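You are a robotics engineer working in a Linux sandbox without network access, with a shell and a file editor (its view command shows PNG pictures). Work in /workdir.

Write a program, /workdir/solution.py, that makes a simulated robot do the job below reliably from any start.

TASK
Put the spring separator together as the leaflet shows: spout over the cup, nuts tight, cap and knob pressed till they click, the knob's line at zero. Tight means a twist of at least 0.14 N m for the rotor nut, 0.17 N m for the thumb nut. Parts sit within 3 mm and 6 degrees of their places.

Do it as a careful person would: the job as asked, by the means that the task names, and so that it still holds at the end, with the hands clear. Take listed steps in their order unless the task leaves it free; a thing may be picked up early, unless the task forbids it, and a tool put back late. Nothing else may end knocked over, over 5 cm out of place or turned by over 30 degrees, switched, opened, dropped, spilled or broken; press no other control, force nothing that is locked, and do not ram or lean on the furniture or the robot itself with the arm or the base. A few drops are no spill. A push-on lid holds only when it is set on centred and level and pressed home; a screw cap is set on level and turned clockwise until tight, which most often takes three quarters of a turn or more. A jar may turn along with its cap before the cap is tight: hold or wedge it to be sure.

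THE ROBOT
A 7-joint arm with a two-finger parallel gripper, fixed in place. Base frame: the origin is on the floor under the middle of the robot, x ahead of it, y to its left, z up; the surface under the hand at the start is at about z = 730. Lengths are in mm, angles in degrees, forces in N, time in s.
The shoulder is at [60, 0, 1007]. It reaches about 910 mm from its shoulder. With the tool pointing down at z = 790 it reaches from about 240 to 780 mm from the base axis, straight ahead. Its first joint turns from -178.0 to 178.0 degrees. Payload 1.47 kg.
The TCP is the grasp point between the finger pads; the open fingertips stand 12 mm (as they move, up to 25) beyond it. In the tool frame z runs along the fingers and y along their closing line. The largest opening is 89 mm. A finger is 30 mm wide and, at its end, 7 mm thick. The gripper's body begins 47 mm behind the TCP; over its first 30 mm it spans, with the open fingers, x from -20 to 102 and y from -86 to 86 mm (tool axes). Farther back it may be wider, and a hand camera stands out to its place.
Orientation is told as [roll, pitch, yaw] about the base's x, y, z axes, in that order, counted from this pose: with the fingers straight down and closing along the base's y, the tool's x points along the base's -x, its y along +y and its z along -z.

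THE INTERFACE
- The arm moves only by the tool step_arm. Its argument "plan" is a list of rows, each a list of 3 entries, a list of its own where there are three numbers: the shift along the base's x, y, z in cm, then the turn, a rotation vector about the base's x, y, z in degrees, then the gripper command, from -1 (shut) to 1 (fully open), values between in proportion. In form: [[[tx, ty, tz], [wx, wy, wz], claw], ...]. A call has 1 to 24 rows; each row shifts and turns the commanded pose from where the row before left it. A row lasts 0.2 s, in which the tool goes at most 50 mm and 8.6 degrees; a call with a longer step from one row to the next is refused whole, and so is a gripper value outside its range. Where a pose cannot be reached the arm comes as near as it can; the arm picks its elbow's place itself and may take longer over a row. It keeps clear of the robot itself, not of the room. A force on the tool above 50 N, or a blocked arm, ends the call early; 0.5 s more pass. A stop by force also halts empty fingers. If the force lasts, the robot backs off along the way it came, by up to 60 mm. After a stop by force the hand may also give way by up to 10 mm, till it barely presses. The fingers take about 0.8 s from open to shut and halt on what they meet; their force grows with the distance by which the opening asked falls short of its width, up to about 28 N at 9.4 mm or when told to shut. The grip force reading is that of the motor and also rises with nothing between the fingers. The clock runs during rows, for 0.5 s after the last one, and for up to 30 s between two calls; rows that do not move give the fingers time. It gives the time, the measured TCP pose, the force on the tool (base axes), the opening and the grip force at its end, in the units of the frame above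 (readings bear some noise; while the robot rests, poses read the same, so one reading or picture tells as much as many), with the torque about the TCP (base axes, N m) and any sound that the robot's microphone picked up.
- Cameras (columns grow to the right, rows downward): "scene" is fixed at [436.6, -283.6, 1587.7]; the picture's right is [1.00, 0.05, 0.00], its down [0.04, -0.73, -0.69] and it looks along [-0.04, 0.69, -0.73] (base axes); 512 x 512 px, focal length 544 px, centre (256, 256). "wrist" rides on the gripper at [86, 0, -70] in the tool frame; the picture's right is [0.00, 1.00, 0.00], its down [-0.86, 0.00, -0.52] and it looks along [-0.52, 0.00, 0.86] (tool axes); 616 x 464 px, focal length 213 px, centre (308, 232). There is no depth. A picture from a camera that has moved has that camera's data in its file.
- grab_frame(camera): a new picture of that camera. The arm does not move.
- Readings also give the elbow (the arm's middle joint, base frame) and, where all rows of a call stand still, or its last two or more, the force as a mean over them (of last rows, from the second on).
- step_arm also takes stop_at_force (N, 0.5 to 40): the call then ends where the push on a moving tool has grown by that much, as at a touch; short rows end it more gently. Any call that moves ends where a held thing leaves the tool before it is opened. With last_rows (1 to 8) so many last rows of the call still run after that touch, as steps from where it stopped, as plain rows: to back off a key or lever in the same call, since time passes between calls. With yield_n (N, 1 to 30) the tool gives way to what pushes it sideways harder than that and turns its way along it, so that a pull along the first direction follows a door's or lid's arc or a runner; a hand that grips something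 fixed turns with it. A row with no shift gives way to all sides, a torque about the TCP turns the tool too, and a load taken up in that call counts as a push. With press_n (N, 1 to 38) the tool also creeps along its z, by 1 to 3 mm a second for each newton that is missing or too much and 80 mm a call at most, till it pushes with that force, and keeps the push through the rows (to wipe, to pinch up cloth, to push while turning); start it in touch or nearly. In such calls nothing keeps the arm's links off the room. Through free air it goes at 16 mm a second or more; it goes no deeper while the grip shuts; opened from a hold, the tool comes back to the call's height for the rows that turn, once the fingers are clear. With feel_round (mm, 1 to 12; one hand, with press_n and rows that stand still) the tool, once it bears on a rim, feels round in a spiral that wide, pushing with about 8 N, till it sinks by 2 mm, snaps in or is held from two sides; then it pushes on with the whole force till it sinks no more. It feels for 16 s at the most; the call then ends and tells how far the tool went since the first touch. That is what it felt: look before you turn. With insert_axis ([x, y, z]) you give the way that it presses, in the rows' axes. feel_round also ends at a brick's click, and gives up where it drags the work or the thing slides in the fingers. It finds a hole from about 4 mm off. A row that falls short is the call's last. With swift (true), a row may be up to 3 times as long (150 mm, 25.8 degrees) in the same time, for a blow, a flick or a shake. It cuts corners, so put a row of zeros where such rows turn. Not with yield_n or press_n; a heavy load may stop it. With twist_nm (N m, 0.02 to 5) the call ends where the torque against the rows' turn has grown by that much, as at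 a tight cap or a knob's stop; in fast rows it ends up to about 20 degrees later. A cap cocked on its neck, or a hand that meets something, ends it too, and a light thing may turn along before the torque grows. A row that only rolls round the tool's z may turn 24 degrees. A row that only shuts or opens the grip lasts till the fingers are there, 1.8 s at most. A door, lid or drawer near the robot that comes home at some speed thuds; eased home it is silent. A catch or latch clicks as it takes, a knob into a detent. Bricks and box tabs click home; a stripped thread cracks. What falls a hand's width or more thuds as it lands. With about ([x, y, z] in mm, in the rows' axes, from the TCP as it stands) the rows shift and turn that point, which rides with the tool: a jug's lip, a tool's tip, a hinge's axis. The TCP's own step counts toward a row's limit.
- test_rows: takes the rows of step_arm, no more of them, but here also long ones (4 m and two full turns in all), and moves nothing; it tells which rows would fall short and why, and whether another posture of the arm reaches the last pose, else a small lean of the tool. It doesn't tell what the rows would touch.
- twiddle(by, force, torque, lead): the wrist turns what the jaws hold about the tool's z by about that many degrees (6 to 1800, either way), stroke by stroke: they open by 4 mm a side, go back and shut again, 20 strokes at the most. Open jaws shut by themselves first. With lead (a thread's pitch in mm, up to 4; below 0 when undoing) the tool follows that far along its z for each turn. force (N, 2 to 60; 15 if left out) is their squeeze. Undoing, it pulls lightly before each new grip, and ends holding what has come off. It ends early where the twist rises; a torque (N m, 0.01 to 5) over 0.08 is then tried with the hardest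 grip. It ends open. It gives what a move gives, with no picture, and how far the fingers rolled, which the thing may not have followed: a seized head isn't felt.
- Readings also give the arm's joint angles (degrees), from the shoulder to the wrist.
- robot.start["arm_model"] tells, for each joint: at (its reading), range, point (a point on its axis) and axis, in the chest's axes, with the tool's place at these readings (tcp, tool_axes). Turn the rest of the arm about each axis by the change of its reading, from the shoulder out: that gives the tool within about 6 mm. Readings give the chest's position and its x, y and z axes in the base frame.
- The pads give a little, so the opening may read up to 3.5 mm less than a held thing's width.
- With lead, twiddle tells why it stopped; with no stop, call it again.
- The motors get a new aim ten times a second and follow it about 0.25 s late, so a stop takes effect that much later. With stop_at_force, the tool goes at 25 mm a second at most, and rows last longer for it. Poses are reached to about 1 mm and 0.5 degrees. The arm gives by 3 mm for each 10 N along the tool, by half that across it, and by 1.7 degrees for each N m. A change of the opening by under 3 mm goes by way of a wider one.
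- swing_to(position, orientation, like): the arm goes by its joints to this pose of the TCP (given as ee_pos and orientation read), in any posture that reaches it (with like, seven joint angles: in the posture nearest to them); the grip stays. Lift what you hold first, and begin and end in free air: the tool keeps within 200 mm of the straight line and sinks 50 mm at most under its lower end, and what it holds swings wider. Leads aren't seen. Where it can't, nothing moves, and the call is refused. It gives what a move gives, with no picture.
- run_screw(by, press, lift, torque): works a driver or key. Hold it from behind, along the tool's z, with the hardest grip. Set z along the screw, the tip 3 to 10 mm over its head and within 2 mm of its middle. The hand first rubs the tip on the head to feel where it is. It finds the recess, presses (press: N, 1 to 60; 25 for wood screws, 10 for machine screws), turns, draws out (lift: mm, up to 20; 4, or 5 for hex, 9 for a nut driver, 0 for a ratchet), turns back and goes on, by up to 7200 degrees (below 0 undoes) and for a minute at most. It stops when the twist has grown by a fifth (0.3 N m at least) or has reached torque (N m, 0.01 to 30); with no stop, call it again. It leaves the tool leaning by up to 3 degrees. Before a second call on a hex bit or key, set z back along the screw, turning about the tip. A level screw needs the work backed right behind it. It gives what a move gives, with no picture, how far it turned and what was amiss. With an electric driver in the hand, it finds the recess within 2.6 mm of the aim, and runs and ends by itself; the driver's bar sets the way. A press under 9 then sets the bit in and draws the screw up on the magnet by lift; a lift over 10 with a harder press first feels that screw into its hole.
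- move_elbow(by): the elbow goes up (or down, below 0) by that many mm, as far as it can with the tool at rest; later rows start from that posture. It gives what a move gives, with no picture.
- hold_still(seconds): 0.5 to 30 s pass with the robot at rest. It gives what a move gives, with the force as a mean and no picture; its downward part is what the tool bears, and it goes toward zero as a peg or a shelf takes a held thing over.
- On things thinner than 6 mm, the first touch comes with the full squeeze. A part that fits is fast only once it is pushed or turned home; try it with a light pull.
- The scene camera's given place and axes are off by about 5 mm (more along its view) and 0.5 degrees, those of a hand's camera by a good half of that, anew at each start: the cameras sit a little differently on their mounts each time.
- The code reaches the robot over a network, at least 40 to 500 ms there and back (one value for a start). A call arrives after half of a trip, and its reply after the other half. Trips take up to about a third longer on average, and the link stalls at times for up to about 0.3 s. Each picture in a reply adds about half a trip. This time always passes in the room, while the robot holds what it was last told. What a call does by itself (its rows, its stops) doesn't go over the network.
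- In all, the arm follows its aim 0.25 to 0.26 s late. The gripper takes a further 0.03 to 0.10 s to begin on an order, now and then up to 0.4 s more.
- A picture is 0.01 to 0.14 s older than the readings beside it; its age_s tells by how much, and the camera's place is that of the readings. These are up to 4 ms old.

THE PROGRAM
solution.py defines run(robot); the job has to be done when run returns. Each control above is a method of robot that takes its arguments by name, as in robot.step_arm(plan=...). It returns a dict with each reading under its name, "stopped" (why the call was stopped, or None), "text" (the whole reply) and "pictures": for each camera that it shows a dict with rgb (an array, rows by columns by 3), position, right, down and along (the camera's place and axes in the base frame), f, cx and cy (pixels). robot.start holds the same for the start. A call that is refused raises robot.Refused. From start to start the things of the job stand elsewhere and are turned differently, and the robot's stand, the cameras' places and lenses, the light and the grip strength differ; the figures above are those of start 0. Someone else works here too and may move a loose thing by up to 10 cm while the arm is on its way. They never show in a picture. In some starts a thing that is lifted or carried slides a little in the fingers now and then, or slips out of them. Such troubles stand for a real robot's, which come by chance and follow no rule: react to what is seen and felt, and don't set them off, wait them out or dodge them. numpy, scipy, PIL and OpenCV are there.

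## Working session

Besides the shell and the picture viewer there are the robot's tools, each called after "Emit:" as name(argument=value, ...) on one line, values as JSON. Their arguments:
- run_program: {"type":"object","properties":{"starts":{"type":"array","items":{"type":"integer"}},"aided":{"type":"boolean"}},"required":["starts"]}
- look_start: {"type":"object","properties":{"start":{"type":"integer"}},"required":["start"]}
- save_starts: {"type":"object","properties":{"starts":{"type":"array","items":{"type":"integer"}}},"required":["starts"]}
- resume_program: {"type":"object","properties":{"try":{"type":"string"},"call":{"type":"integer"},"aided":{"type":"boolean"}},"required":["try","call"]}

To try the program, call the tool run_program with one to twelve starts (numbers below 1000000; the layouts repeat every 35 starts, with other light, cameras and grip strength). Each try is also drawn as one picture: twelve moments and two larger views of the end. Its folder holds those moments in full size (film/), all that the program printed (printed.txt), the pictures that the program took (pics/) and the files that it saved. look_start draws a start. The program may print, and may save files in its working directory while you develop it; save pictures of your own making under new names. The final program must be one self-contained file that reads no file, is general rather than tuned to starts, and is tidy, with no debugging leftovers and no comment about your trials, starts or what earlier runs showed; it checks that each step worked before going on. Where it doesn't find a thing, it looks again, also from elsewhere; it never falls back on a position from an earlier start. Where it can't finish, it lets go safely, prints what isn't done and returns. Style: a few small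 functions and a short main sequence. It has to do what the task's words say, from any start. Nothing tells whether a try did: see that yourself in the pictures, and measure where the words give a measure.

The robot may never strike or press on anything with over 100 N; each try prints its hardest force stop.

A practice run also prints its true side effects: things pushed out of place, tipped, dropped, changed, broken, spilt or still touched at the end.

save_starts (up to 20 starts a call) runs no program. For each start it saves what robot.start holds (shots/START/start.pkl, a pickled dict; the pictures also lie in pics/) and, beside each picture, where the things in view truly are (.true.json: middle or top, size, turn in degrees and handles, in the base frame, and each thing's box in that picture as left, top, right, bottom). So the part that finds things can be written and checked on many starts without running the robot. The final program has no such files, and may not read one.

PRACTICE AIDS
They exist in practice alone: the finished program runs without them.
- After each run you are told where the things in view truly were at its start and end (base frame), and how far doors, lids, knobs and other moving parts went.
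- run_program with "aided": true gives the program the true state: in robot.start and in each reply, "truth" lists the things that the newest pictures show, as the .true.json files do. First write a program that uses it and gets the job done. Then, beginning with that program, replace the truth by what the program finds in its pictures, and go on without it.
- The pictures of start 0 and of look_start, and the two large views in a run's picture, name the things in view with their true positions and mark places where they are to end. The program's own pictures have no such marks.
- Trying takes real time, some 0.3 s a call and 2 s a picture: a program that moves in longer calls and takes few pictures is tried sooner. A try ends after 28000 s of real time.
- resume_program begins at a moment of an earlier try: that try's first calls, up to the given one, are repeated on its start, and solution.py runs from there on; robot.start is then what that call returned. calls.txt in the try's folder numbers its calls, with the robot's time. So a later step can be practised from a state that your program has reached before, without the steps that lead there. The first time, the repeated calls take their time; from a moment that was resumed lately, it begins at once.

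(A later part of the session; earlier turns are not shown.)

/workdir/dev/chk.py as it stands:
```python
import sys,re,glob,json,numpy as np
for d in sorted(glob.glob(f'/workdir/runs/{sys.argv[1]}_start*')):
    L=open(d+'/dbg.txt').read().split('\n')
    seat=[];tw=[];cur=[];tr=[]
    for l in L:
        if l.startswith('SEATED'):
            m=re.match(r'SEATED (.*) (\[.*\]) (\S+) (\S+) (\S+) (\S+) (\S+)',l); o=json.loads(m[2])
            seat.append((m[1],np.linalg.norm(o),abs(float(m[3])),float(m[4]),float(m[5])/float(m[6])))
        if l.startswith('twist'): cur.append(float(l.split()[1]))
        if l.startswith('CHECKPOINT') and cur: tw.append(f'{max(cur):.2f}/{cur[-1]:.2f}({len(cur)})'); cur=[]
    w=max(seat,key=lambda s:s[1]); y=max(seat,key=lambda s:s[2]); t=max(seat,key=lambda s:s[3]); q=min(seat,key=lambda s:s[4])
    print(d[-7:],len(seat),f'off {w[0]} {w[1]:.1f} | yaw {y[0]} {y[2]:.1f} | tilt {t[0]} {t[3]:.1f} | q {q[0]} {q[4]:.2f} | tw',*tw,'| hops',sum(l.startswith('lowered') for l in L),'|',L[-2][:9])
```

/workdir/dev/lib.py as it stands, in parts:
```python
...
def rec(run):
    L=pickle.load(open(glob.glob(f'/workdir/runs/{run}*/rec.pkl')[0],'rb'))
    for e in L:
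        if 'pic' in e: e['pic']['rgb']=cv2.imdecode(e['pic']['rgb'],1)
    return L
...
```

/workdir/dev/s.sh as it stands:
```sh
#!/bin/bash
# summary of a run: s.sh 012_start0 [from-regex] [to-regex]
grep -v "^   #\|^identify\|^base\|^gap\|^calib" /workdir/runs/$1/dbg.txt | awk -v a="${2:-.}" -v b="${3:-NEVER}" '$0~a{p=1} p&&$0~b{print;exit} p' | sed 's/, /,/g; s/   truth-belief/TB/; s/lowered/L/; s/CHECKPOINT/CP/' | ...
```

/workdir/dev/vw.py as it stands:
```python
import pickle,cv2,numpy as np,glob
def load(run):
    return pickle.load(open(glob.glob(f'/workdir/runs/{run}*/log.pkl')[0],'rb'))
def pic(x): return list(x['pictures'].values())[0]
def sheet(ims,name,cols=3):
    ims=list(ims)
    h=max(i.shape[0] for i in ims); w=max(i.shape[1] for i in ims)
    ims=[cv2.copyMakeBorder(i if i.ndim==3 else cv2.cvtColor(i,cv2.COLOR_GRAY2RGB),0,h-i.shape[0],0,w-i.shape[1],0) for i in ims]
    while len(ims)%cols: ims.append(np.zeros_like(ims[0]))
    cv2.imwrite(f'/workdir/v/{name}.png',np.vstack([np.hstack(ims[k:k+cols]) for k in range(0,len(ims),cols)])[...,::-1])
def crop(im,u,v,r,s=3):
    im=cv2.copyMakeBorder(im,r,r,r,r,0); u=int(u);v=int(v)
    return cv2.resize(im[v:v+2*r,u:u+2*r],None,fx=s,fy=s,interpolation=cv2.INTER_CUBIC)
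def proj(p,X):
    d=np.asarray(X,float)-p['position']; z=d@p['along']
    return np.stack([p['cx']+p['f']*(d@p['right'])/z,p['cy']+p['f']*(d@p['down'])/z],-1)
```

Emit:
run_program(starts=[38,39,44,58,59,60,61,62,63,65,66,67], aided=false)

```text
start 38: the program ran to its end; ended at 1557 s after 762 calls; force stops 0; side effects: none; picture: runs/021_start38/film.png
truly, at the start (base frame, mm): spacer ring middle [330.0, 357.0, 735.0], turned -27.0 degrees; rotor middle [342.0, 212.0, 743.0], turned 9.0 degrees; rotor paddle middle [461.0, 35.0, 749.0], turned 41.0 degrees; rotor paddle middle [482.0, 11.0, 749.0], turned 41.0 degrees; rotor paddle middle [503.0, -13.0, 749.0], turned 41.0 degrees; rotor paddle middle [524.0, -37.0, 749.0], turned 41.0 degrees; liner ring middle [220.0, 632.0, 750.0], turned 55.0 degrees; catch cup middle [448.0, 119.0, 750.0], turned -39.0 degrees; separator drum middle [349.0, 508.0, 774.0], turned 45.0 degrees; drum lid middle [749.0, 238.0, 744.0], turned -45.0 degrees; hopper middle [691.0, 88.0, 756.0], turned -51.0 degrees; rotor nut middle [127.0, 363.0, 741.0], turned -139.0 degrees; thumb nut middle [642.0, 218.0, 738.0], turned -153.0 degrees; thumb nut middle [576.0, 191.0, 738.0], turned -31.0 degrees; hopper cap middle [581.0, 80.0, 742.0], turned -40.0 degrees; speed knob middle [614.0, 5.0, 738.0], turned -10.0 degrees
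truly, at the end (base frame, mm): rotor middle [509.0, 347.0, 806.0], turned -45.0 degrees; rotor paddle middle [530.0, 325.0, 812.0], turned -46.0 degrees; rotor paddle middle [487.0, 324.0, 812.0], turned 45.0 degrees; liner ring middle [508.0, 346.0, 800.0], turned -18.0 degrees; catch cup middle [436.0, 275.0, 766.0], turned -17.0 degrees; separator drum middle [493.0, 331.0, 824.0], turned -43.0 degrees; drum lid middle [509.0, 346.0, 877.0], turned -45.0 degrees; hopper middle [508.0, 346.0, 904.0], turned -21.0 degrees; thumb nut middle [461.0, 395.0, 882.0], turned -158.0 degrees; thumb nut middle [557.0, 299.0, 882.0], turned -1.0 degrees; hopper cap middle [508.0, 346.0, 936.0], turned 5.0 degrees; speed knob middle [478.0, 231.0, 755.0], turned -43.0 degrees; separator base middle [483.0, 321.0, 808.0], turned -45.0 degrees; paddle rest middle [492.0, -1.0, 736.0], turned -50.0 degrees
paddle: it has slipped out
paddle: it has slipped out
the separator is together

start 39: the program ran to its end; ended at 1277 s after 622 calls; force stops 0; side effects: none; picture: runs/021_start39/film.png
truly, at the start (base frame, mm): spacer ring middle [207.0, 380.0, 735.0], turned 0.0 degrees; rotor middle [173.0, 598.0, 743.0], turned -33.0 degrees; rotor paddle middle [272.0, 325.0, 749.0], turned 47.0 degrees; rotor paddle middle [296.0, 303.0, 749.0], turned 47.0 degrees; rotor paddle middle [319.0, 281.0, 749.0], turned 47.0 degrees; rotor paddle middle [343.0, 260.0, 749.0], turned 47.0 degrees; liner ring middle [89.0, 708.0, 750.0], turned 104.0 degrees; catch cup middle [416.0, 336.0, 750.0], turned -55.0 degrees; separator drum middle [260.0, 756.0, 774.0], turned 57.0 degrees; drum lid middle [579.0, 470.0, 744.0], turned -128.0 degrees; hopper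 middle [393.0, 205.0, 756.0], turned -155.0 degrees; rotor nut middle [64.0, 525.0, 741.0], turned -170.0 degrees; thumb nut middle [455.0, 406.0, 738.0], turned 141.0 degrees; thumb nut middle [474.0, 368.0, 738.0], turned -45.0 degrees; hopper cap middle [494.0, 307.0, 742.0], turned -46.0 degrees; speed knob middle [439.0, 271.0, 738.0], turned -67.0 degrees
truly, at the end (base frame, mm): rotor middle [368.0, 559.0, 806.0], turned -45.0 degrees; rotor paddle middle [346.0, 538.0, 812.0], turned 45.0 degrees; rotor paddle middle [389.0, 537.0, 812.0], turned -45.0 degrees; liner ring middle [367.0, 558.0, 800.0], turned 104.0 degrees; catch cup middle [295.0, 487.0, 766.0], turned -50.0 degrees; separator drum middle [352.0, 544.0, 824.0], turned -45.0 degrees; drum lid middle [367.0, 559.0, 877.0], turned -45.0 degrees; hopper middle [367.0, 559.0, 904.0], turned -125.0 degrees; thumb nut middle [416.0, 511.0, 882.0], turned 157.0 degrees; thumb nut middle [319.0, 607.0, 882.0], turned -113.0 degrees; hopper cap middle [367.0, 559.0, 936.0], turned -18.0 degrees; speed knob middle [336.0, 443.0, 755.0], turned -45.0 degrees; separator base middle [342.0, 533.0, 808.0], turned -45.0 degrees; paddle rest middle [307.0, 292.0, 736.0], turned -43.0 degrees
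rotor nut: it has slipped out
the separator is together

start 44: the program ran to its end; ended at 1113 s after 596 calls; force stops 0; side effects: none; picture: runs/021_start44/film.png
truly, at the start (base frame, mm): spacer ring middle [212.0, 427.0, 735.0], turned 146.0 degrees; rotor middle [150.0, 641.0, 743.0], turned 129.0 degrees; rotor paddle middle [355.0, 289.0, 749.0], turned 29.0 degrees; rotor paddle middle [371.0, 261.0, 749.0], turned 29.0 degrees; rotor paddle middle [386.0, 233.0, 749.0], turned 29.0 degrees; rotor paddle middle [402.0, 205.0, 749.0], turned 29.0 degrees; liner ring middle [-14.0, 689.0, 750.0], turned -68.0 degrees; catch cup middle [328.0, 379.0, 750.0], turned -49.0 degrees; separator drum middle [235.0, 807.0, 774.0], turned -4.0 degrees; drum lid middle [533.0, 506.0, 744.0], turned -30.0 degrees; hopper middle [497.0, 356.0, 756.0], turned -57.0 degrees; rotor nut middle [85.0, 527.0, 741.0], turned -63.0 degrees; thumb nut middle [391.0, 473.0, 738.0], turned -109.0 degrees; thumb nut middle [461.0, 431.0, 738.0], turned -40.0 degrees; hopper cap middle [397.0, 338.0, 742.0], turned 46.0 degrees; speed knob middle [463.0, 264.0, 738.0], turned 10.0 degrees
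truly, at the end (base frame, mm): rotor middle [332.0, 594.0, 806.0], turned 135.0 degrees; liner ring middle [332.0, 594.0, 800.0], turned -82.0 degrees; catch cup middle [260.0, 522.0, 766.0], turned -49.0 degrees; separator drum middle [317.0, 579.0, 824.0], turned -45.0 degrees; drum lid middle [331.0, 594.0, 877.0], turned -45.0 degrees; hopper middle [332.0, 593.0, 904.0], turned -42.0 degrees; thumb nut middle [380.0, 546.0, 882.0], turned -76.0 degrees; thumb nut middle [284.0, 642.0, 882.0], turned -66.0 degrees; hopper cap middle [332.0, 593.0, 936.0], turned 61.0 degrees; speed knob middle [301.0, 478.0, 755.0], turned -45.0 degrees; separator base middle [307.0, 569.0, 808.0], turned -45.0 degrees; paddle rest middle [378.0, 248.0, 736.0], turned -61.0 degrees
the separator is together

start 58: the program ran to its end; ended at 7 s after 2 calls; force stops 0; side effects: none; picture: runs/021_start58/film.png
truly, at the start (base frame, mm): spacer ring middle [166.0, 440.0, 735.0], turned 55.0 degrees; rotor middle [265.0, 553.0, 743.0], turned -51.0 degrees; rotor paddle middle [450.0, 237.0, 749.0], turned 50.0 degrees; rotor paddle middle [474.0, 216.0, 749.0], turned 50.0 degrees; rotor paddle middle [498.0, 195.0, 749.0], turned 50.0 degrees; rotor paddle middle [523.0, 175.0, 749.0], turned 50.0 degrees; liner ring middle [153.0, 647.0, 750.0], turned 87.0 degrees; catch cup middle [404.0, 322.0, 750.0], turned 174.0 degrees; separator drum middle [336.0, 724.0, 774.0], turned -92.0 degrees; drum lid middle [708.0, 414.0, 744.0], turned 3.0 degrees; hopper middle [643.0, 265.0, 756.0], turned 132.0 degrees; rotor nut middle [148.0, 493.0, 741.0], turned 162.0 degrees; thumb nut middle [538.0, 370.0, 738.0], turned -179.0 degrees; thumb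 nut middle [502.0, 326.0, 738.0], turned -23.0 degrees; hopper cap middle [569.0, 221.0, 742.0], turned -39.0 degrees; speed knob middle [621.0, 183.0, 738.0], turned -81.0 degrees
truly, at the end (base frame, mm): spacer ring middle [166.0, 440.0, 735.0], turned 55.0 degrees; rotor middle [265.0, 553.0, 743.0], turned -51.0 degrees; rotor paddle middle [450.0, 237.0, 749.0], turned 50.0 degrees; rotor paddle middle [474.0, 216.0, 749.0], turned 50.0 degrees; rotor paddle middle [498.0, 195.0, 749.0], turned 50.0 degrees; rotor paddle middle [523.0, 175.0, 749.0], turned 50.0 degrees; liner ring middle [153.0, 647.0, 750.0], turned 87.0 degrees; catch cup middle [404.0, 322.0, 750.0], turned 174.0 degrees; separator drum middle [336.0, 724.0, 774.0], turned -92.0 degrees; drum lid middle [708.0, 414.0, 744.0], turned 3.0 degrees; hopper middle [643.0, 265.0, 756.0], turned 132.0 degrees; rotor nut middle [148.0, 493.0, 741.0], turned 162.0 degrees; thumb nut middle [538.0, 370.0, 738.0], turned -179.0 degrees; thumb nut middle [502.0, 326.0, 738.0], turned -23.0 degrees; hopper cap middle [569.0, 221.0, 742.0], turned -39.0 degrees; speed knob middle [621.0, 183.0, 738.0], turned -81.0 degrees
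the arm fell short
not done: fit the knob, fit the cup, fit the spacer, fit the rotor, fit the rotor nut, tighten the rotor nut, fit the paddle, fit the paddle, fit the paddle, fit the paddle, fit the liner, fit the drum, fit the lid, fit the thumb nut, fit the thumb nut, tighten the thumb nut, tighten the thumb nut, tighten the thumb nut, fit the hopper, fit the cap

start 59: the program ran to its end; ended at 1145 s after 573 calls; force stops 0; side effects: none; picture: runs/021_start59/film.png
truly, at the start (base frame, mm): spacer ring middle [120.0, 411.0, 735.0], turned 52.0 degrees; rotor middle [156.0, 512.0, 743.0], turned -39.0 degrees; rotor paddle middle [284.0, 215.0, 749.0], turned 38.0 degrees; rotor paddle middle [304.0, 190.0, 749.0], turned 38.0 degrees; rotor paddle middle [324.0, 165.0, 749.0], turned 38.0 degrees; rotor paddle middle [343.0, 139.0, 749.0], turned 38.0 degrees; liner ring middle [76.0, 617.0, 750.0], turned 115.0 degrees; catch cup middle [249.0, 313.0, 750.0], turned -32.0 degrees; separator drum middle [203.0, 739.0, 774.0], turned -176.0 degrees; drum lid middle [569.0, 358.0, 744.0], turned -40.0 degrees; hopper middle [506.0, 547.0, 756.0], turned -115.0 degrees; rotor nut middle [41.0, 493.0, 741.0], turned 178.0 degrees; thumb nut middle [402.0, 306.0, 738.0], turned 44.0 degrees; thumb nut middle [494.0, 289.0, 738.0], turned -136.0 degrees; hopper cap middle [462.0, 188.0, 742.0], turned -17.0 degrees; speed knob middle [545.0, 209.0, 738.0], turned -77.0 degrees
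truly, at the end (base frame, mm): rotor middle [368.0, 488.0, 806.0], turned -45.0 degrees; liner ring middle [368.0, 488.0, 800.0], turned 115.0 degrees; catch cup middle [295.0, 416.0, 766.0], turned -20.0 degrees; separator drum middle [354.0, 474.0, 824.0], turned -46.0 degrees; drum lid middle [367.0, 489.0, 877.0], turned -45.0 degrees; hopper middle [368.0, 488.0, 904.0], turned -145.0 degrees; thumb nut middle [320.0, 536.0, 882.0], turned 34.0 degrees; thumb nut middle [416.0, 440.0, 882.0], turned -109.0 degrees; hopper cap middle [368.0, 488.0, 937.0], turned 14.0 degrees; speed knob middle [336.0, 372.0, 755.0], turned -45.0 degrees; separator base middle [342.0, 463.0, 808.0], turned -45.0 degrees; paddle rest middle [313.0, 177.0, 736.0], turned -52.0 degrees
the separator is together

start 60: the program ran to its end; ended at 1291 s after 715 calls; force stops 0; side effects: none; picture: runs/021_start60/film.png
truly, at the start (base frame, mm): spacer ring middle [305.0, 454.0, 735.0], turned 116.0 degrees; rotor middle [396.0, 363.0, 743.0], turned 111.0 degrees; rotor paddle middle [492.0, 234.0, 749.0], turned 52.0 degrees; rotor paddle middle [517.0, 214.0, 749.0], turned 52.0 degrees; rotor paddle middle [543.0, 195.0, 749.0], turned 52.0 degrees; rotor paddle middle [568.0, 175.0, 749.0], turned 52.0 degrees; liner ring middle [235.0, 626.0, 750.0], turned 118.0 degrees; catch cup middle [572.0, 320.0, 750.0], turned -139.0 degrees; separator drum middle [332.0, 797.0, 774.0], turned 89.0 degrees; drum lid middle [767.0, 386.0, 744.0], turned -53.0 degrees; hopper middle [692.0, 280.0, 756.0], turned -47.0 degrees; rotor nut middle [314.0, 514.0, 741.0], turned -9.0 degrees; thumb nut middle [593.0, 391.0, 738.0], turned -46.0 degrees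; thumb nut middle [662.0, 450.0, 738.0], turned -43.0 degrees; hopper cap middle [617.0, 248.0, 742.0], turned -41.0 degrees; speed knob middle [670.0, 344.0, 738.0], turned -30.0 degrees
truly, at the end (base frame, mm): rotor middle [544.0, 520.0, 806.0], turned 134.0 degrees; rotor paddle middle [522.0, 499.0, 812.0], turned 45.0 degrees; liner ring middle [545.0, 521.0, 800.0], turned 133.0 degrees; catch cup middle [470.0, 449.0, 766.0], turned -136.0 degrees; separator drum middle [529.0, 506.0, 824.0], turned -46.0 degrees; drum lid middle [544.0, 520.0, 877.0], turned -46.0 degrees; hopper middle [544.0, 520.0, 904.0], turned -36.0 degrees; thumb nut middle [498.0, 569.0, 882.0], turned -133.0 degrees; thumb nut middle [591.0, 471.0, 882.0], turned -117.0 degrees; hopper cap middle [544.0, 520.0, 936.0], turned -28.0 degrees; speed knob middle [511.0, 405.0, 755.0], turned -47.0 degrees; separator base middle [518.0, 495.0, 808.0], turned -46.0 degrees; paddle rest middle [530.0, 205.0, 736.0], turned -38.0 degrees; separator leaflet middle [740.0, 692.0, 863.0], turned -43.0 degrees
thumb nut: it does not sit right
the separator is together

start 61: the program ran to its end; ended at 1173 s after 577 calls; force stops 0; side effects: none; picture: runs/021_start61/film.png
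truly, at the start (base frame, mm): spacer ring middle [256.0, 446.0, 735.0], turned 128.0 degrees; rotor middle [264.0, 568.0, 743.0], turned 30.0 degrees; rotor paddle middle [409.0, 247.0, 749.0], turned 39.0 degrees; rotor paddle middle [430.0, 222.0, 749.0], turned 39.0 degrees; rotor paddle middle [450.0, 198.0, 749.0], turned 39.0 degrees; rotor paddle middle [470.0, 173.0, 749.0], turned 39.0 degrees; liner ring middle [165.0, 663.0, 750.0], turned -162.0 degrees; catch cup middle [351.0, 361.0, 750.0], turned -28.0 degrees; separator drum middle [278.0, 797.0, 774.0], turned 51.0 degrees; drum lid middle [680.0, 403.0, 744.0], turned -133.0 degrees; hopper middle [646.0, 238.0, 756.0], turned -119.0 degrees; rotor nut middle [151.0, 537.0, 741.0], turned 142.0 degrees; thumb nut middle [611.0, 458.0, 738.0], turned 128.0 degrees; thumb nut middle [601.0, 323.0, 738.0], turned -63.0 degrees; hopper cap middle [530.0, 236.0, 742.0], turned -49.0 degrees; speed knob middle [584.0, 177.0, 738.0], turned 7.0 degrees
truly, at the end (base frame, mm): rotor middle [473.0, 524.0, 806.0], turned 44.0 degrees; liner ring middle [473.0, 523.0, 800.0], turned -161.0 degrees; catch cup middle [401.0, 451.0, 766.0], turned -17.0 degrees; separator drum middle [458.0, 508.0, 824.0], turned -45.0 degrees; drum lid middle [473.0, 523.0, 877.0], turned -45.0 degrees; hopper middle [473.0, 523.0, 904.0], turned -89.0 degrees; thumb nut middle [522.0, 475.0, 882.0], turned 145.0 degrees; thumb nut middle [425.0, 571.0, 882.0], turned -64.0 degrees; hopper cap middle [473.0, 523.0, 937.0], turned -34.0 degrees; speed knob middle [442.0, 407.0, 755.0], turned -45.0 degrees; separator base middle [448.0, 498.0, 808.0], turned -45.0 degrees; paddle rest middle [440.0, 210.0, 736.0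], turned -51.0 degrees
the separator is together

start 62: the program ran to its end; ended at 1376 s after 678 calls; force stops 0; side effects: none; picture: runs/021_start62/film.png
truly, at the start (base frame, mm): spacer ring middle [95.0, 573.0, 735.0], turned 106.0 degrees; rotor middle [131.0, 453.0, 743.0], turned -12.0 degrees; rotor paddle middle [270.0, 284.0, 749.0], turned 47.0 degrees; rotor paddle middle [293.0, 262.0, 749.0], turned 47.0 degrees; rotor paddle middle [316.0, 240.0, 749.0], turned 47.0 degrees; rotor paddle middle [339.0, 218.0, 749.0], turned 47.0 degrees; liner ring middle [8.0, 694.0, 750.0], turned -164.0 degrees; catch cup middle [317.0, 378.0, 750.0], turned -49.0 degrees; separator drum middle [149.0, 820.0, 774.0], turned -167.0 degrees; drum lid middle [547.0, 493.0, 744.0], turned -21.0 degrees; hopper middle [505.0, 343.0, 756.0], turned -45.0 degrees; rotor nut middle [-15.0, 577.0, 741.0], turned 112.0 degrees; thumb nut middle [349.0, 426.0, 738.0], turned -49.0 degrees; thumb nut middle [442.0, 387.0, 738.0], turned -64.0 degrees; hopper cap middle [399.0, 340.0, 742.0], turned -35.0 degrees; speed knob middle [391.0, 241.0, 738.0], turned -74.0 degrees
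truly, at the end (base frame, mm): rotor middle [332.0, 594.0, 806.0], turned -44.0 degrees; rotor paddle middle [311.0, 573.0, 812.0], turned 46.0 degrees; liner ring middle [331.0, 594.0, 800.0], turned -178.0 degrees; catch cup middle [260.0, 522.0, 766.0], turned -38.0 degrees; separator drum middle [316.0, 579.0, 824.0], turned -45.0 degrees; drum lid middle [333.0, 593.0, 877.0], turned -45.0 degrees; hopper middle [332.0, 594.0, 904.0], turned -29.0 degrees; rotor nut middle [332.0, 594.0, 830.0], turned 143.0 degrees; thumb nut middle [284.0, 642.0, 882.0], turned -76.0 degrees; thumb nut middle [380.0, 546.0, 882.0], turned -12.0 degrees; hopper cap middle [332.0, 594.0, 936.0], turned -20.0 degrees; speed knob middle [301.0, 478.0, 755.0], turned -44.0 degrees; separator base middle [307.0, 569.0, 808.0], turned -45.0 degrees; paddle rest middle [304.0, 251.0, 736.0], turned -44.0 degrees
spacer: it is not where it was
the separator is together

start 63: the program ran to its end; ended at 1314 s after 676 calls; force stops 0; side effects: none; picture: runs/021_start63/film.png
truly, at the start (base frame, mm): spacer ring middle [35.0, 467.0, 735.0], turned -167.0 degrees; rotor middle [190.0, 363.0, 743.0], turned 39.0 degrees; rotor paddle middle [237.0, 254.0, 749.0], turned 62.0 degrees; rotor paddle middle [265.0, 239.0, 749.0], turned 62.0 degrees; rotor paddle middle [294.0, 224.0, 749.0], turned 62.0 degrees; rotor paddle middle [322.0, 209.0, 749.0], turned 62.0 degrees; liner ring middle [136.0, 611.0, 750.0], turned -20.0 degrees; catch cup middle [341.0, 341.0, 750.0], turned -42.0 degrees; separator drum middle [226.0, 758.0, 774.0], turned -158.0 degrees; drum lid middle [554.0, 424.0, 744.0], turned 7.0 degrees; hopper middle [505.0,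 272.0, 756.0], turned -45.0 degrees; rotor nut middle [41.0, 558.0, 741.0], turned 18.0 degrees; thumb nut middle [402.0, 382.0, 738.0], turned -14.0 degrees; thumb nut middle [459.0, 336.0, 738.0], turned -56.0 degrees; hopper cap middle [384.0, 248.0, 742.0], turned -61.0 degrees; speed knob middle [394.0, 154.0, 738.0], turned 94.0 degrees
truly, at the end (base frame, mm): rotor middle [332.0, 521.0, 806.0], turned 42.0 degrees; rotor paddle middle [310.0, 501.0, 812.0], turned 44.0 degrees; liner ring middle [332.0, 520.0, 800.0], turned -20.0 degrees; catch cup middle [259.0, 450.0, 766.0], turned -18.0 degrees; separator drum middle [315.0, 505.0, 824.0], turned -47.0 degrees; drum lid middle [332.0, 521.0, 877.0], turned -46.0 degrees; hopper middle [332.0, 520.0, 904.0], turned -16.0 degrees; thumb nut middle [285.0, 570.0, 882.0], turned -65.0 degrees; thumb nut middle [380.0, 472.0, 882.0], turned -43.0 degrees; hopper cap middle [332.0, 520.0, 937.0], turned -47.0 degrees; speed knob middle [299.0, 406.0, 755.0], turned -48.0 degrees; separator base middle [306.0, 496.0, 808.0], turned -46.0 degrees; paddle rest middle [279.0, 232.0, 736.0], turned -28.0 degrees
rotor: it does not sit right
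the separator is together

start 65: the program ran to its end; ended at 8 s after 2 calls; force stops 0; side effects: none; picture: runs/021_start65/film.png
truly, at the start (base frame, mm): spacer ring middle [227.0, 549.0, 735.0], turned -90.0 degrees; rotor middle [416.0, 352.0, 743.0], turned -135.0 degrees; rotor paddle middle [510.0, 202.0, 749.0], turned 47.0 degrees; rotor paddle middle [534.0, 180.0, 749.0], turned 47.0 degrees; rotor paddle middle [557.0, 158.0, 749.0], turned 47.0 degrees; rotor paddle middle [580.0, 136.0, 749.0], turned 47.0 degrees; liner ring middle [172.0, 646.0, 750.0], turned -163.0 degrees; catch cup middle [515.0, 299.0, 750.0], turned -32.0 degrees; separator drum middle [361.0, 745.0, 774.0], turned 107.0 degrees; drum lid middle [758.0, 426.0, 744.0], turned -34.0 degrees; hopper middle [717.0, 257.0, 756.0], turned -44.0 degrees; rotor nut middle [312.0, 498.0, 741.0], turned -69.0 degrees; thumb nut middle [576.0, 336.0, 738.0], turned -77.0 degrees; thumb nut middle [645.0, 298.0, 738.0], turned 136.0 degrees; hopper cap middle [592.0, 240.0, 742.0], turned -51.0 degrees; speed knob middle [668.0, 205.0, 738.0], turned 70.0 degrees
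truly, at the end (base frame, mm): spacer ring middle [227.0, 549.0, 735.0], turned -90.0 degrees; rotor middle [416.0, 352.0, 743.0], turned -135.0 degrees; rotor paddle middle [510.0, 202.0, 749.0], turned 47.0 degrees; rotor paddle middle [534.0, 180.0, 749.0], turned 47.0 degrees; rotor paddle middle [557.0, 158.0, 749.0], turned 47.0 degrees; rotor paddle middle [580.0, 136.0, 749.0], turned 47.0 degrees; liner ring middle [172.0, 646.0, 750.0], turned -163.0 degrees; catch cup middle [515.0, 299.0, 750.0], turned -32.0 degrees; separator drum middle [361.0, 745.0, 774.0], turned 107.0 degrees; drum lid middle [758.0, 426.0, 744.0], turned -34.0 degrees; hopper middle [717.0, 257.0, 756.0], turned -44.0 degrees; rotor nut middle [312.0, 498.0, 741.0], turned -69.0 degrees; thumb nut middle [576.0, 336.0, 738.0], turned -77.0 degrees; thumb nut middle [645.0, 298.0, 738.0], turned 136.0 degrees; hopper cap middle [592.0, 240.0, 742.0], turned -51.0 degrees; speed knob middle [668.0, 205.0, 738.0], turned 70.0 degrees
the arm fell short
not done: fit the knob, fit the cup, fit the spacer, fit the rotor, fit the rotor nut, tighten the rotor nut, fit the paddle, fit the paddle, fit the paddle, fit the paddle, fit the liner, fit the drum, fit the lid, fit the thumb nut, fit the thumb nut, tighten the thumb nut, tighten the thumb nut, tighten the thumb nut, fit the hopper, fit the cap

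start 66: the program ran to its end; ended at 1303 s after 608 calls; force stops 0; side effects: none; picture: runs/021_start66/film.png
truly, at the start (base frame, mm): spacer ring middle [159.0, 488.0, 735.0], turned 128.0 degrees; rotor middle [136.0, 586.0, 743.0], turned 37.0 degrees; rotor paddle middle [319.0, 380.0, 749.0], turned 33.0 degrees; rotor paddle middle [337.0, 353.0, 749.0], turned 33.0 degrees; rotor paddle middle [354.0, 326.0, 749.0], turned 33.0 degrees; rotor paddle middle [372.0, 299.0, 749.0], turned 33.0 degrees; liner ring middle [98.0, 716.0, 750.0], turned -43.0 degrees; catch cup middle [410.0, 405.0, 750.0], turned -72.0 degrees; separator drum middle [277.0, 768.0, 774.0], turned 30.0 degrees; drum lid middle [627.0, 471.0, 744.0], turned 142.0 degrees; hopper middle [595.0, 342.0, 756.0], turned -133.0 degrees; rotor nut middle [27.0, 623.0, 741.0], turned -102.0 degrees; thumb nut middle [285.0, 444.0, 738.0], turned -28.0 degrees; thumb nut middle [518.0, 426.0, 738.0], turned -98.0 degrees; hopper cap middle [460.0, 336.0, 742.0], turned -42.0 degrees; speed knob middle [499.0, 289.0, 738.0], turned -141.0 degrees
truly, at the end (base frame, mm): rotor middle [403.0, 594.0, 806.0], turned 45.0 degrees; rotor paddle middle [382.0, 615.0, 812.0], turned 135.0 degrees; liner ring middle [403.0, 594.0, 800.0], turned -58.0 degrees; catch cup middle [331.0, 521.0, 766.0], turned -47.0 degrees; separator drum middle [387.0, 578.0, 824.0], turned -45.0 degrees; drum lid middle [403.0, 594.0, 877.0], turned 135.0 degrees; hopper middle [404.0, 593.0, 904.0], turned -104.0 degrees; thumb nut middle [355.0, 642.0, 882.0], turned -91.0 degrees; thumb nut middle [451.0, 546.0, 882.0], turned -73.0 degrees; hopper cap middle [404.0, 593.0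, 937.0], turned -26.0 degrees; speed knob middle [372.0, 478.0, 755.0], turned -46.0 degrees; separator base middle [377.0, 568.0, 808.0], turned -45.0 degrees; paddle rest middle [346.0, 339.0, 736.0], turned -56.0 degrees
the separator is together

start 67: the program ran to its end; ended at 1266 s after 686 calls; force stops 0; side effects: none; picture: runs/021_start67/film.png
truly, at the start (base frame, mm): spacer ring middle [143.0, 403.0, 735.0], turned -107.0 degrees; rotor middle [301.0, 739.0, 743.0], turned -175.0 degrees; rotor paddle middle [345.0, 256.0, 749.0], turned 49.0 degrees; rotor paddle middle [369.0, 235.0, 749.0], turned 49.0 degrees; rotor paddle middle [394.0, 214.0, 749.0], turned 49.0 degrees; rotor paddle middle [418.0, 193.0, 749.0], turned 49.0 degrees; liner ring middle [93.0, 618.0, 750.0], turned -56.0 degrees; catch cup middle [265.0, 379.0, 750.0], turned 22.0 degrees; separator drum middle [113.0, 802.0, 774.0], turned -139.0 degrees; drum lid middle [603.0, 443.0, 744.0], turned -96.0 degrees; hopper middle [510.0, 325.0, 756.0], turned -50.0 degrees; rotor nut middle [106.0, 464.0, 741.0], turned -27.0 degrees; thumb nut middle [377.0, 395.0, 738.0], turned -47.0 degrees; thumb nut middle [345.0, 348.0, 738.0], turned 115.0 degrees; hopper cap middle [413.0, 290.0, 742.0], turned -51.0 degrees; speed knob middle [501.0, 221.0, 738.0], turned 155.0 degrees
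truly, at the end (base frame, mm): rotor middle [368.0, 559.0, 806.0], turned -135.0 degrees; rotor paddle middle [346.0, 537.0, 812.0], turned 45.0 degrees; liner ring middle [367.0, 559.0, 800.0], turned -56.0 degrees; catch cup middle [295.0, 487.0, 766.0], turned 23.0 degrees; separator drum middle [352.0, 544.0, 824.0], turned -45.0 degrees; drum lid middle [368.0, 559.0, 877.0], turned -45.0 degrees; hopper middle [368.0, 558.0, 904.0], turned -21.0 degrees; thumb nut middle [416.0, 511.0, 882.0], turned -23.0 degrees; thumb nut middle [319.0, 607.0, 882.0], turned 96.0 degrees; hopper cap middle [368.0, 558.0, 937.0], turned -37.0 degrees; speed knob middle [336.0, 443.0, 755.0], turned -45.0 degrees; separator base middle [342.0, 533.0, 808.0], turned -45.0 degrees; paddle rest middle [381.0, 225.0, 736.0], turned -41.0 degrees
rotor: it has slipped out
rotor nut: it has slipped out
the separator is together
```

```bash
cd /workdir; cat runs/021_start58/dbg.txt runs/021_start65/dbg.txt | cut -c1-300; cat > dev/q8.py <<'E'
from lib import *
for r in ('58','65','59'):
    L=pickle.load(open(f'/workdir/runs/021_start{r}/rec.pkl','rb'))
    for e in L[:2]:
        if e['call']=='step_arm': print(r,e['joint angles'],e['ee_pos'],e['orientation'],len(e['args']['plan']),e['args']['plan'][0],e['args']['plan'][-3]); print(e['text'][-500:] if r!='59' else '')
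        elif 'ee_pos' in e: print(r,e['call'],e['joint angles'],e['ee_pos'],e['orientation'])
E
dev/py q8.py; dev/py chk.py 021 2>&1 | tail -12; cat runs/021_start58/calls.txt | cut -c1-200
```

```text
   #1 move_elbow {'by': 100} t3.5 p[479.6, -33.4, 1011.9] y0 F[-0.2, 0.8, -0.4] M[-0.02, 0.01, -0.03] g88.7/0.0 j3=-46 out of reach, approached as far as the arm can: row 1
   #2 24  t6.5 p[521.1, 82.3, 1004.5] y59 F[0.5, -0.5, -0.1] M[-0.04, 0.0, -0.01] g88.7/0.0 j3=-43 out of reach, approached as far as the arm can: row 11 (row 11: joint 7 at its end (1 is at the shoulder); short by 11.0 mm and 6.0 degrees)
real 8.95 cpu 2.64
   #1 move_elbow {'by': 100} t3.7 p[439.6, -4.6, 1016.2] y0 F[-0.2, 0.1, 0.0] M[0.01, -0.02, -0.01] g88.6/0.0 j3=-29 out of reach, approached as far as the arm can: row 1
   #2 24  t7.5 p[502.9, 96.4, 1004.6] y63 F[0.6, 0.3, -0.1] M[0.0, 0.02, -0.02] g88.6/0.0 j3=-37 out of reach, approached as far as the arm can: row 12 (row 12: joint 7 at its end (1 is at the shoulder); short by 13.0 mm and 6.0 degrees)
real 9.58 cpu 2.64
58 move_elbow [46.0, -15.9, -45.5, 120.7, -11.9, 71.0, -174.5] [479.6, -33.4, 1011.9] [0.0, 0.0, 0.1]
58 [144.6, -98.1, -43.2, 101.4, -88.7, 141.2, -175.3] [521.1, 82.3, 1004.5] [0.3, 3.9, 58.7] 24 [[-5.684341886080802e-15, 0.0, 0.0], [0.0, 0.0, 4.2455128027473756e-14], 1.0] [[-0.1694666831092036, 1.5109115268338675, -0.0864161387060752], [-0.3625560435409827, -0.2607114373809152, 6.446868943754288], 1.0]
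 58.7]
contact_force: [0.5, -0.5, -0.1]
wrist_torque: [-0.04, 0.0, -0.01]
finger_gap: 88.7
grasp_force: 0.0
joint angles: [144.6, -98.1, -43.2, 101.4, -88.7, 141.2, -175.3]
elbow: [324.2, -140.0, 1003.9]
out of reach, approached as far as the arm can: row 11 (row 11: joint 7 at its end (1 is at the shoulder); short by 11.0 mm and 6.0 degrees)
joints allow a turn about the tool's z of: [350.0, 0.0]
chest position: [-0.1, 0.1, 1006.9]
chest axes: [[1.0, 0.0, 0.0], [0.0, 1.0, 0.0], [0.0, 0.0, 1.0]]
65 move_elbow [33.2, -22.1, -29.1, 127.7, -11.2, 72.1, -170.8] [439.6, -4.6, 1016.2] [-0.1, -0.1, 0.1]
65 [150.8, -102.9, -37.2, 104.1, -91.7, 148.2, -175.3] [502.9, 96.4, 1004.6] [0.2, 4.5, 63.2] 24 [[0.0, 0.0, 0.0], [-3.7845756905944514e-23, 3.7845756905944514e-23, 1.403341101282756e-14], 1.0] [[0.16799340198529839, 1.3811185813686024, -0.09808280537273882], [-0.3804328414007419, -0.23895304245958507, 6.280696261192493], 1.0]
.5, 63.2]
contact_force: [0.6, 0.3, -0.1]
wrist_torque: [0.0, 0.02, -0.02]
finger_gap: 88.6
grasp_force: 0.0
joint angles: [150.8, -102.9, -37.2, 104.1, -91.7, 148.2, -175.3]
elbow: [334.1, -116.3, 981.0]
out of reach, approached as far as the arm can: row 12 (row 12: joint 7 at its end (1 is at the shoulder); short by 13.0 mm and 6.0 degrees)
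joints allow a turn about the tool's z of: [340.0, 0.0]
chest position: [0.1, 0.2, 1007.2]
chest axes: [[1.0, 0.0, 0.0], [0.0, 1.0, 0.0], [0.0, 0.0, 1.0]]
59 move_elbow [66.8, -18.4, -31.3, 117.0, -9.6, 79.0, -141.3] [406.8, 200.3, 1062.2] [0.0, 0.0, 0.0]
59 [67.0, -3.1, -11.0, 122.4, 1.9, 45.4, -8.0] [342.3, 426.9, 984.0] [-0.1, 15.4, -117.2] 24 [[-5.684341886080802e-15, 0.0, 0.0], [0.0, 0.0, 3.631544630480871e-14], 1.0] [[-0.5322327204283909, 0.982414129822655, -0.3379575413924442], [0.6381075120462237, -0.19606279062111923, -5.103575370114262], 1.0]

start38 22 off thumb nut 2.7 | yaw drum 2.3 | tilt cap 1.5 | q paddle 0.00 | tw 0.27/0.24(7) 0.36/0.36(4) 0.26/0.26(10) 0.33/0.33(5) | hops 24 | real 1258
start39 22 off paddle 8.9 | yaw knob 1.0 | tilt cap 1.4 | q paddle 0.00 | tw 0.33/0.24(6) 0.27/0.21(5) 0.34/0.34(14) 0.41/0.34(2) | hops 20 | real 1133
start44 22 off drum 1.9 | yaw knob 0.6 | tilt cap 1.2 | q paddle 0.00 | tw 0.28/0.22(12) 0.26/0.26(3) 0.25/0.22(13) 0.25/0.21(10) | hops 24 | real 1090
Traceback (most recent call last):
  File "/workdir/dev/chk.py", line 11, in <module>
    w=max(seat,key=lambda s:s[1]); y=max(seat,key=lambda s:s[2]); t=max(seat,key=lambda s:s[3]); q=min(seat,key=lambda s:s[4])
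ValueError: max() iterable argument is empty
1 3.5 s move_elbow
2 6.5 s step_arm
```

```bash
cd /workdir; sed -i 's/^    w=max(seat/    if not seat: continue\n    w=max(seat/' dev/chk.py; dev/py chk.py 021 | tail -7; dev/s.sh 021_start63 "PLAN rotor 0" "PLAN rotor nut" | cut -c1-600; dev/s.sh 021_start60 "PLAN thumb" "PLAN hopper" | cut -c1-600; grep -B3 -A1 "SEATED paddle" runs/021_start39/dbg.txt | grep -v "^   #" | cut -c1-100
```

```text
start59 22 off drum 1.5 | yaw drum 0.3 | tilt cap 1.6 | q paddle 0.00 | tw 0.28/0.28(5) 0.27/0.26(2) 0.30/0.30(12) 0.39/0.32(2) | hops 17 | real 1066
start60 23 off thumb nut 5.5 | yaw rotor 2.2 | tilt thumb nut 1.5 | q paddle 0.00 | tw 0.25/0.23(4) 0.30/0.30(16) 0.30/0.27(4) 0.28/0.27(3) | hops 23 | real 1281
start61 22 off drum 2.9 | yaw knob 1.7 | tilt cap 1.3 | q paddle 0.00 | tw 0.32/0.18(7) 0.28/0.25(6) 0.30/0.30(13) 0.30/0.30(2) | hops 17 | real 1112
start62 22 off paddle 8.9 | yaw drum 0.6 | tilt liner 1.7 | q thumb nut 0.71 | tw 0.24/0.22(8) 0.30/0.22(6) 0.33/0.21(18) 0.28/0.21(16) | hops 37 | real 1237
start63 24 off paddle 10.7 | yaw rotor 4.3 | tilt cap 1.5 | q paddle 0.00 | tw 0.32/0.26(4) 0.35/0.35(8) 0.37/0.35(27) 0.38/0.30(4) | hops 27 | real 1215
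start66 22 off liner 1.7 | yaw knob 1.5 | tilt cap 1.3 | q paddle 0.00 | tw 0.34/0.34(3) 0.32/0.32(6) 0.30/0.30(22) 0.42/0.33(6) | hops 18 | real 1205
start67 22 off thumb nut 1.7 | yaw knob 0.4 | tilt cap 1.2 | q paddle 0.00 | tw 0.31/0.19(5) 0.32/0.32(6) 0.36/0.36(19) 0.38/0.31(7) | hops 16 | real 1125

PLAN rotor 0.0 0.0 45.0 13.86 27.48 | see rotor [-0.11,-0.12] -0.09 0.0 0.54 0.52 370 | see rotor [-0.1,0.01] 0.04 0.0 0.52 0.52 294 | turned -0.09 0.49 | slide [-0.05,-0.04] 0.42 205 | turned -0.14 0.43 | slide [0.02,-0.02] 0.45 204 | turned 0.05 0.45 | L 19.36 [0.48,0.29] | L 9.86 [-0.18,-0.01] | L 0.26 [-0.25,0.58] | 
SEATED rotor [-0.01,0.09,0.54] 4.23 0.64 0.57 0.52 309 | 
SEATED rotor [-0.09,-0.03,0.36] 4.29 0.65 0.56 0.52 1034 | 
TROUBLE it does not sit right | there hopper 0.43 0.46 0.46 0.92 | there rotor nut 0.33 0.5 0.46 0.98 | there paddle 0.35 0.4 0.38 0.9 | there paddle 0.9 0.43 0.37 0.93 | there paddle 0.83 0.44 0.36 0.92 | there paddle 1.1 0.4 0.36 0.8 | there lid 0.21 0.42 0.44 0.97 | there cap 0.59 0.44 0.41 1.0 | there liner 0.2 0.33 0.34 0.99 | there drum 0.11 0.19 0.18 1.0 | there thumb nut 0.94 0.52 0.53 0.99 | there thumb nut 0.41 0.53 0.52 0.97 | EXAMINE rotor 157 [0.71,0.71,0.0,331.41,-0.71,0.71,0.0,523.15,0.0,0.0,1.0,793.0,0.0,0.0,0.0,1.0] | RECOGNISED rotor [331.59,523.23,806.17] 0.45 62.82 0.56 1.0
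PLAN rotor 0.0 0.0 135.0 31.78 27.48 | see rotor [0.07,-0.22] -0.05 0.0 0.58 0.56 365 | see rotor [-0.23,0.29] -0.15 0.0 0.52 0.56 290 | turned 0.0 0.47 | L 0.36 [-0.09,0.53] | 
SEATED rotor [-0.1,-0.09,0.72] -0.28 0.68 0.58 0.56 307 | CP 4 call 172 t 363.7 | 
PLAN rotor nut 0.0 0.0 90.0 -1.97 57.48 | 

PLAN thumb nut 8.0 0.0 150.0 113.63 37.01 | see thumb nut [-0.2,-0.15] 0.0 0.0 0.56 0.55 80 | see thumb nut [0.11,0.05] 0.0 0.0 0.52 0.55 80 | slide [0.12,-0.18] 0.5 51 | slide [-0.03,-0.03] 0.49 51 | L 0.16 [-0.38,0.53] | range 25.0 -100.0 | left 1.0 | 
SEATED thumb nut [0.36,-0.01,0.33] 0.0 0.12 0.56 0.55 80 | CP 14 call 438 t 828.3 | 
PLAN thumb nut 16.0 0.0 90.0 53.09 33.03 | see thumb nut [0.3,0.16] 0.0 0.0 0.56 0.53 79 | see thumb nut [-0.08,-0.32] 0.0 0.0 0.54 0.53 79 | slide [0.16,-0.22] 0.43 51 | slide [0.02,-0.09] 0.43 51 | L 0.1 [0.11,0.6] | range 45.0 -110.0 | left 3.04 | 
SEATED thumb nut [0.32,-3.48,4.24] 0.0 1.51 0.58 0.53 80 | 
SEATED thumb nut [0.8,-4.24,2.61] 0.0 1.24 0.58 0.53 239 | 
TROUBLE it does not sit right | there hopper 0.25 0.46 0.48 0.92 | there cap 0.22 0.51 0.46 0.98 | EXAMINE thumb_nut 522 [0.69,0.72,0.0,591.27,-0.72,0.69,0.0,470.95,0.0,0.0,1.0,874.0,0.0,0.0,0.0,1.0] | RECOGNISED thumb nut [591.21,471.19,885.81] 0.96 147.68 0.53 0.9 | 
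PLAN thumb nut 8.0 0.0 45.0 3.42 17.04 | see thumb nut [-0.03,-0.03] 0.0 0.0 0.56 0.53 79 | see thumb nut [-0.06,0.2] 0.0 0.0 0.55 0.53 79 | L -2.09 [0.09,-0.13] | range 60.0 -95.0 | left 1.21 | 
SEATED thumb nut [0.17,0.34,-1.46] 0.0 0.54 0.53 0.53 80 | CP 15 call 582 t 1095.5 | 
PLAN tighten thumb nut 8.0 36.12 | see thumb nut [-0.47,0.12] -0.0 0.0 0.49 0.55 80 | see thumb nut [0.05,-0.25] -0.0 0.0 0.49 0.55 79 | range 30.0 -100.0 | left -0.6 | twist 0.11 | twist 0.11 | twist 0.06 | twist 0.11 | twist 0.09 | twist 0.1 | twist 0.12 | twist 0.16 | twist 0.12 | twist 0.25 | twist 0.25 | twist 0.18 | twist 0.16 | twist 0.06 | twist 0.22 | twist 0.3 | 
SEATED thumb nut [0.12,0.03,-1.5] -0.0 0.07 0.57 0.55 79 | CP 16 call 629 t 1158.1 | 
PLAN tighten thumb nut 4.0 17.05 | see thumb nut [1.05,0.85] -0.0 0.0 0.54 0.53 80 | see thumb nut [-0.07,0.27] -0.0 0.0 0.51 0.53 80 | range 50.0 -85.0 | left 1.0 | twist 0.15 | twist 0.1 | twist 0.3 | twist 0.27 | 
SEATED thumb nut [-0.82,-0.69,-0.95] 0.0 0.25 0.58 0.53 79 | CP 17 call 648 t 1178.9 | 
PLAN tighten thumb nut 8.0 36.12 | see thumb nut [-0.01,0.68] -0.0 0.0 0.46 0.55 80 | see thumb nut [-0.01,0.27] -0.0 0.0 0.45 0.55 80 | range 30.0 -100.0 | left -0.0 | twist 0.25 | twist 0.28 | twist 0.27 | 
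SEATED thumb nut [0.05,-0.03,-0.28] -0.0 0.09 0.46 0.55 79 | CP 18 call 666 t 1198.7 | 
PLAN hopper 8.0 0.0 30.0 6.03 -3.43 | 
SEATED paddle [-0.06, -1.11, 8.79] -0.0 0.0 0.61 0.43 40
--
SEATED paddle [-0.98, 0.61, -0.09] -0.0 0.0 0.45 0.43 84
CHECKPOINT 7 call 260 t 561.2
--
SEATED paddle [0.08, 0.48, -0.31] 0.0 0.0 0.5 0.41 46
CHECKPOINT 8 call 280 t 599.6
--
SEATED paddle [-0.0, 0.0, 0.0] 0.0 0.0 0.0 0.41 0
--
SEATED paddle [-0.31, -1.1, -0.29] 0.0 0.0 0.51 0.41 114
CHECKPOINT 9 call 305 t 650.1
--
SEATED paddle [0.08, 0.53, 0.61] 0.0 0.0 0.6 0.41 33
CHECKPOINT 10 call 325 t 688.3
```

```bash
cd /workdir; awk '/CHECKPOINT 14/{p=1} p&&/^range/{q=1} q{print} q&&/TROUBLE/{exit}' runs/021_start60/dbg.txt | cut -c1-175 | sed "s/{'swift': True}//; s/{'swift': True, 'twist_nm': 0.12}/TW/" | awk 'NR<8||NR>36'; grep "^base" runs/021_start60/dbg.txt | tail -12
```

```text
range 45.0 -110.0
   #455 8 TW t858.9 p[592.9, 474.7, 911.6] y145 F[8.8, 3.6, -2.8] M[0.03, -0.09, 0.0] g24.4/27.6 j3=-14 
   #456 1  t860.4 p[592.9, 474.7, 911.5] y145 F[0.24, -0.05, -0.03] M[0.03, 0.02, -0.02] g31.6/0.0 j3=-14 
   #457 8  t862.7 p[591.0, 477.5, 912.4] y-60 F[0.0, -0.1, 0.2] M[-0.02, -0.01, 0.0] g31.6/0.1 j3=26 
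   #458 1  t863.7 p[590.8, 477.7, 912.1] y-60 F[0.02, 0.12, 0.25] M[0.04, 0.0, -0.02] g24.2/28.0 j3=26 
   #459 11 TW t866.5 p[594.4, 473.7, 911.8] y145 F[5.6, 0.9, 1.1] M[-0.07, 0.04, 0.0] g24.2/27.6 j3=-14 
   #460 1  t867.9 p[594.4, 473.7, 911.6] y145 F[0.17, 0.36, 0.32] M[0.01, 0.0, -0.01] g31.7/0.0 j3=-14 
   #488 15  t921.0 p[579.4, 464.2, 993.8] y-78 F[-0.11, 0.22, -0.05] M[-0.01, -0.02, 0.02] g35.9/0.0 j3=4 
   #489 picture
   #490 24  t926.5 p[578.5, 463.8, 994.2] y166 F[-0.2, 0.0, -0.4] M[0.01, -0.03, 0.0] g35.9/0.1 j3=-11 
   #491 3  t927.8 p[579.1, 464.2, 993.8] y161 F[0.11, -0.22, 0.09] M[0.0, -0.02, 0.02] g35.9/0.1 j3=-12 
   #492 picture
SEATED thumb nut [0.8, -4.24, 2.61] 0.0 1.24 0.58 0.53 239
TROUBLE it does not sit right
base [-0.19, 1.25] 0.21 0.48 42
base [-0.37, 0.94] 0.13 0.51 43
base [-0.91, 0.42] 0.22 0.37 144
base [0.22, -0.01] -0.0 0.35 136
base [0.12, -1.2] -0.9 0.5 54
base [0.23, -1.2] -0.86 0.51 50
base [3.55, -2.03] -1.32 0.54 85
base [0.01, 0.06] -0.02 0.55 85
base [-0.33, -0.54] -0.12 0.51 84
base [-0.5, -1.73] -0.8 0.54 81
base [0.37, 1.48] 0.8 0.57 95
base [-0.02, -0.14] -0.08 0.55 92
```

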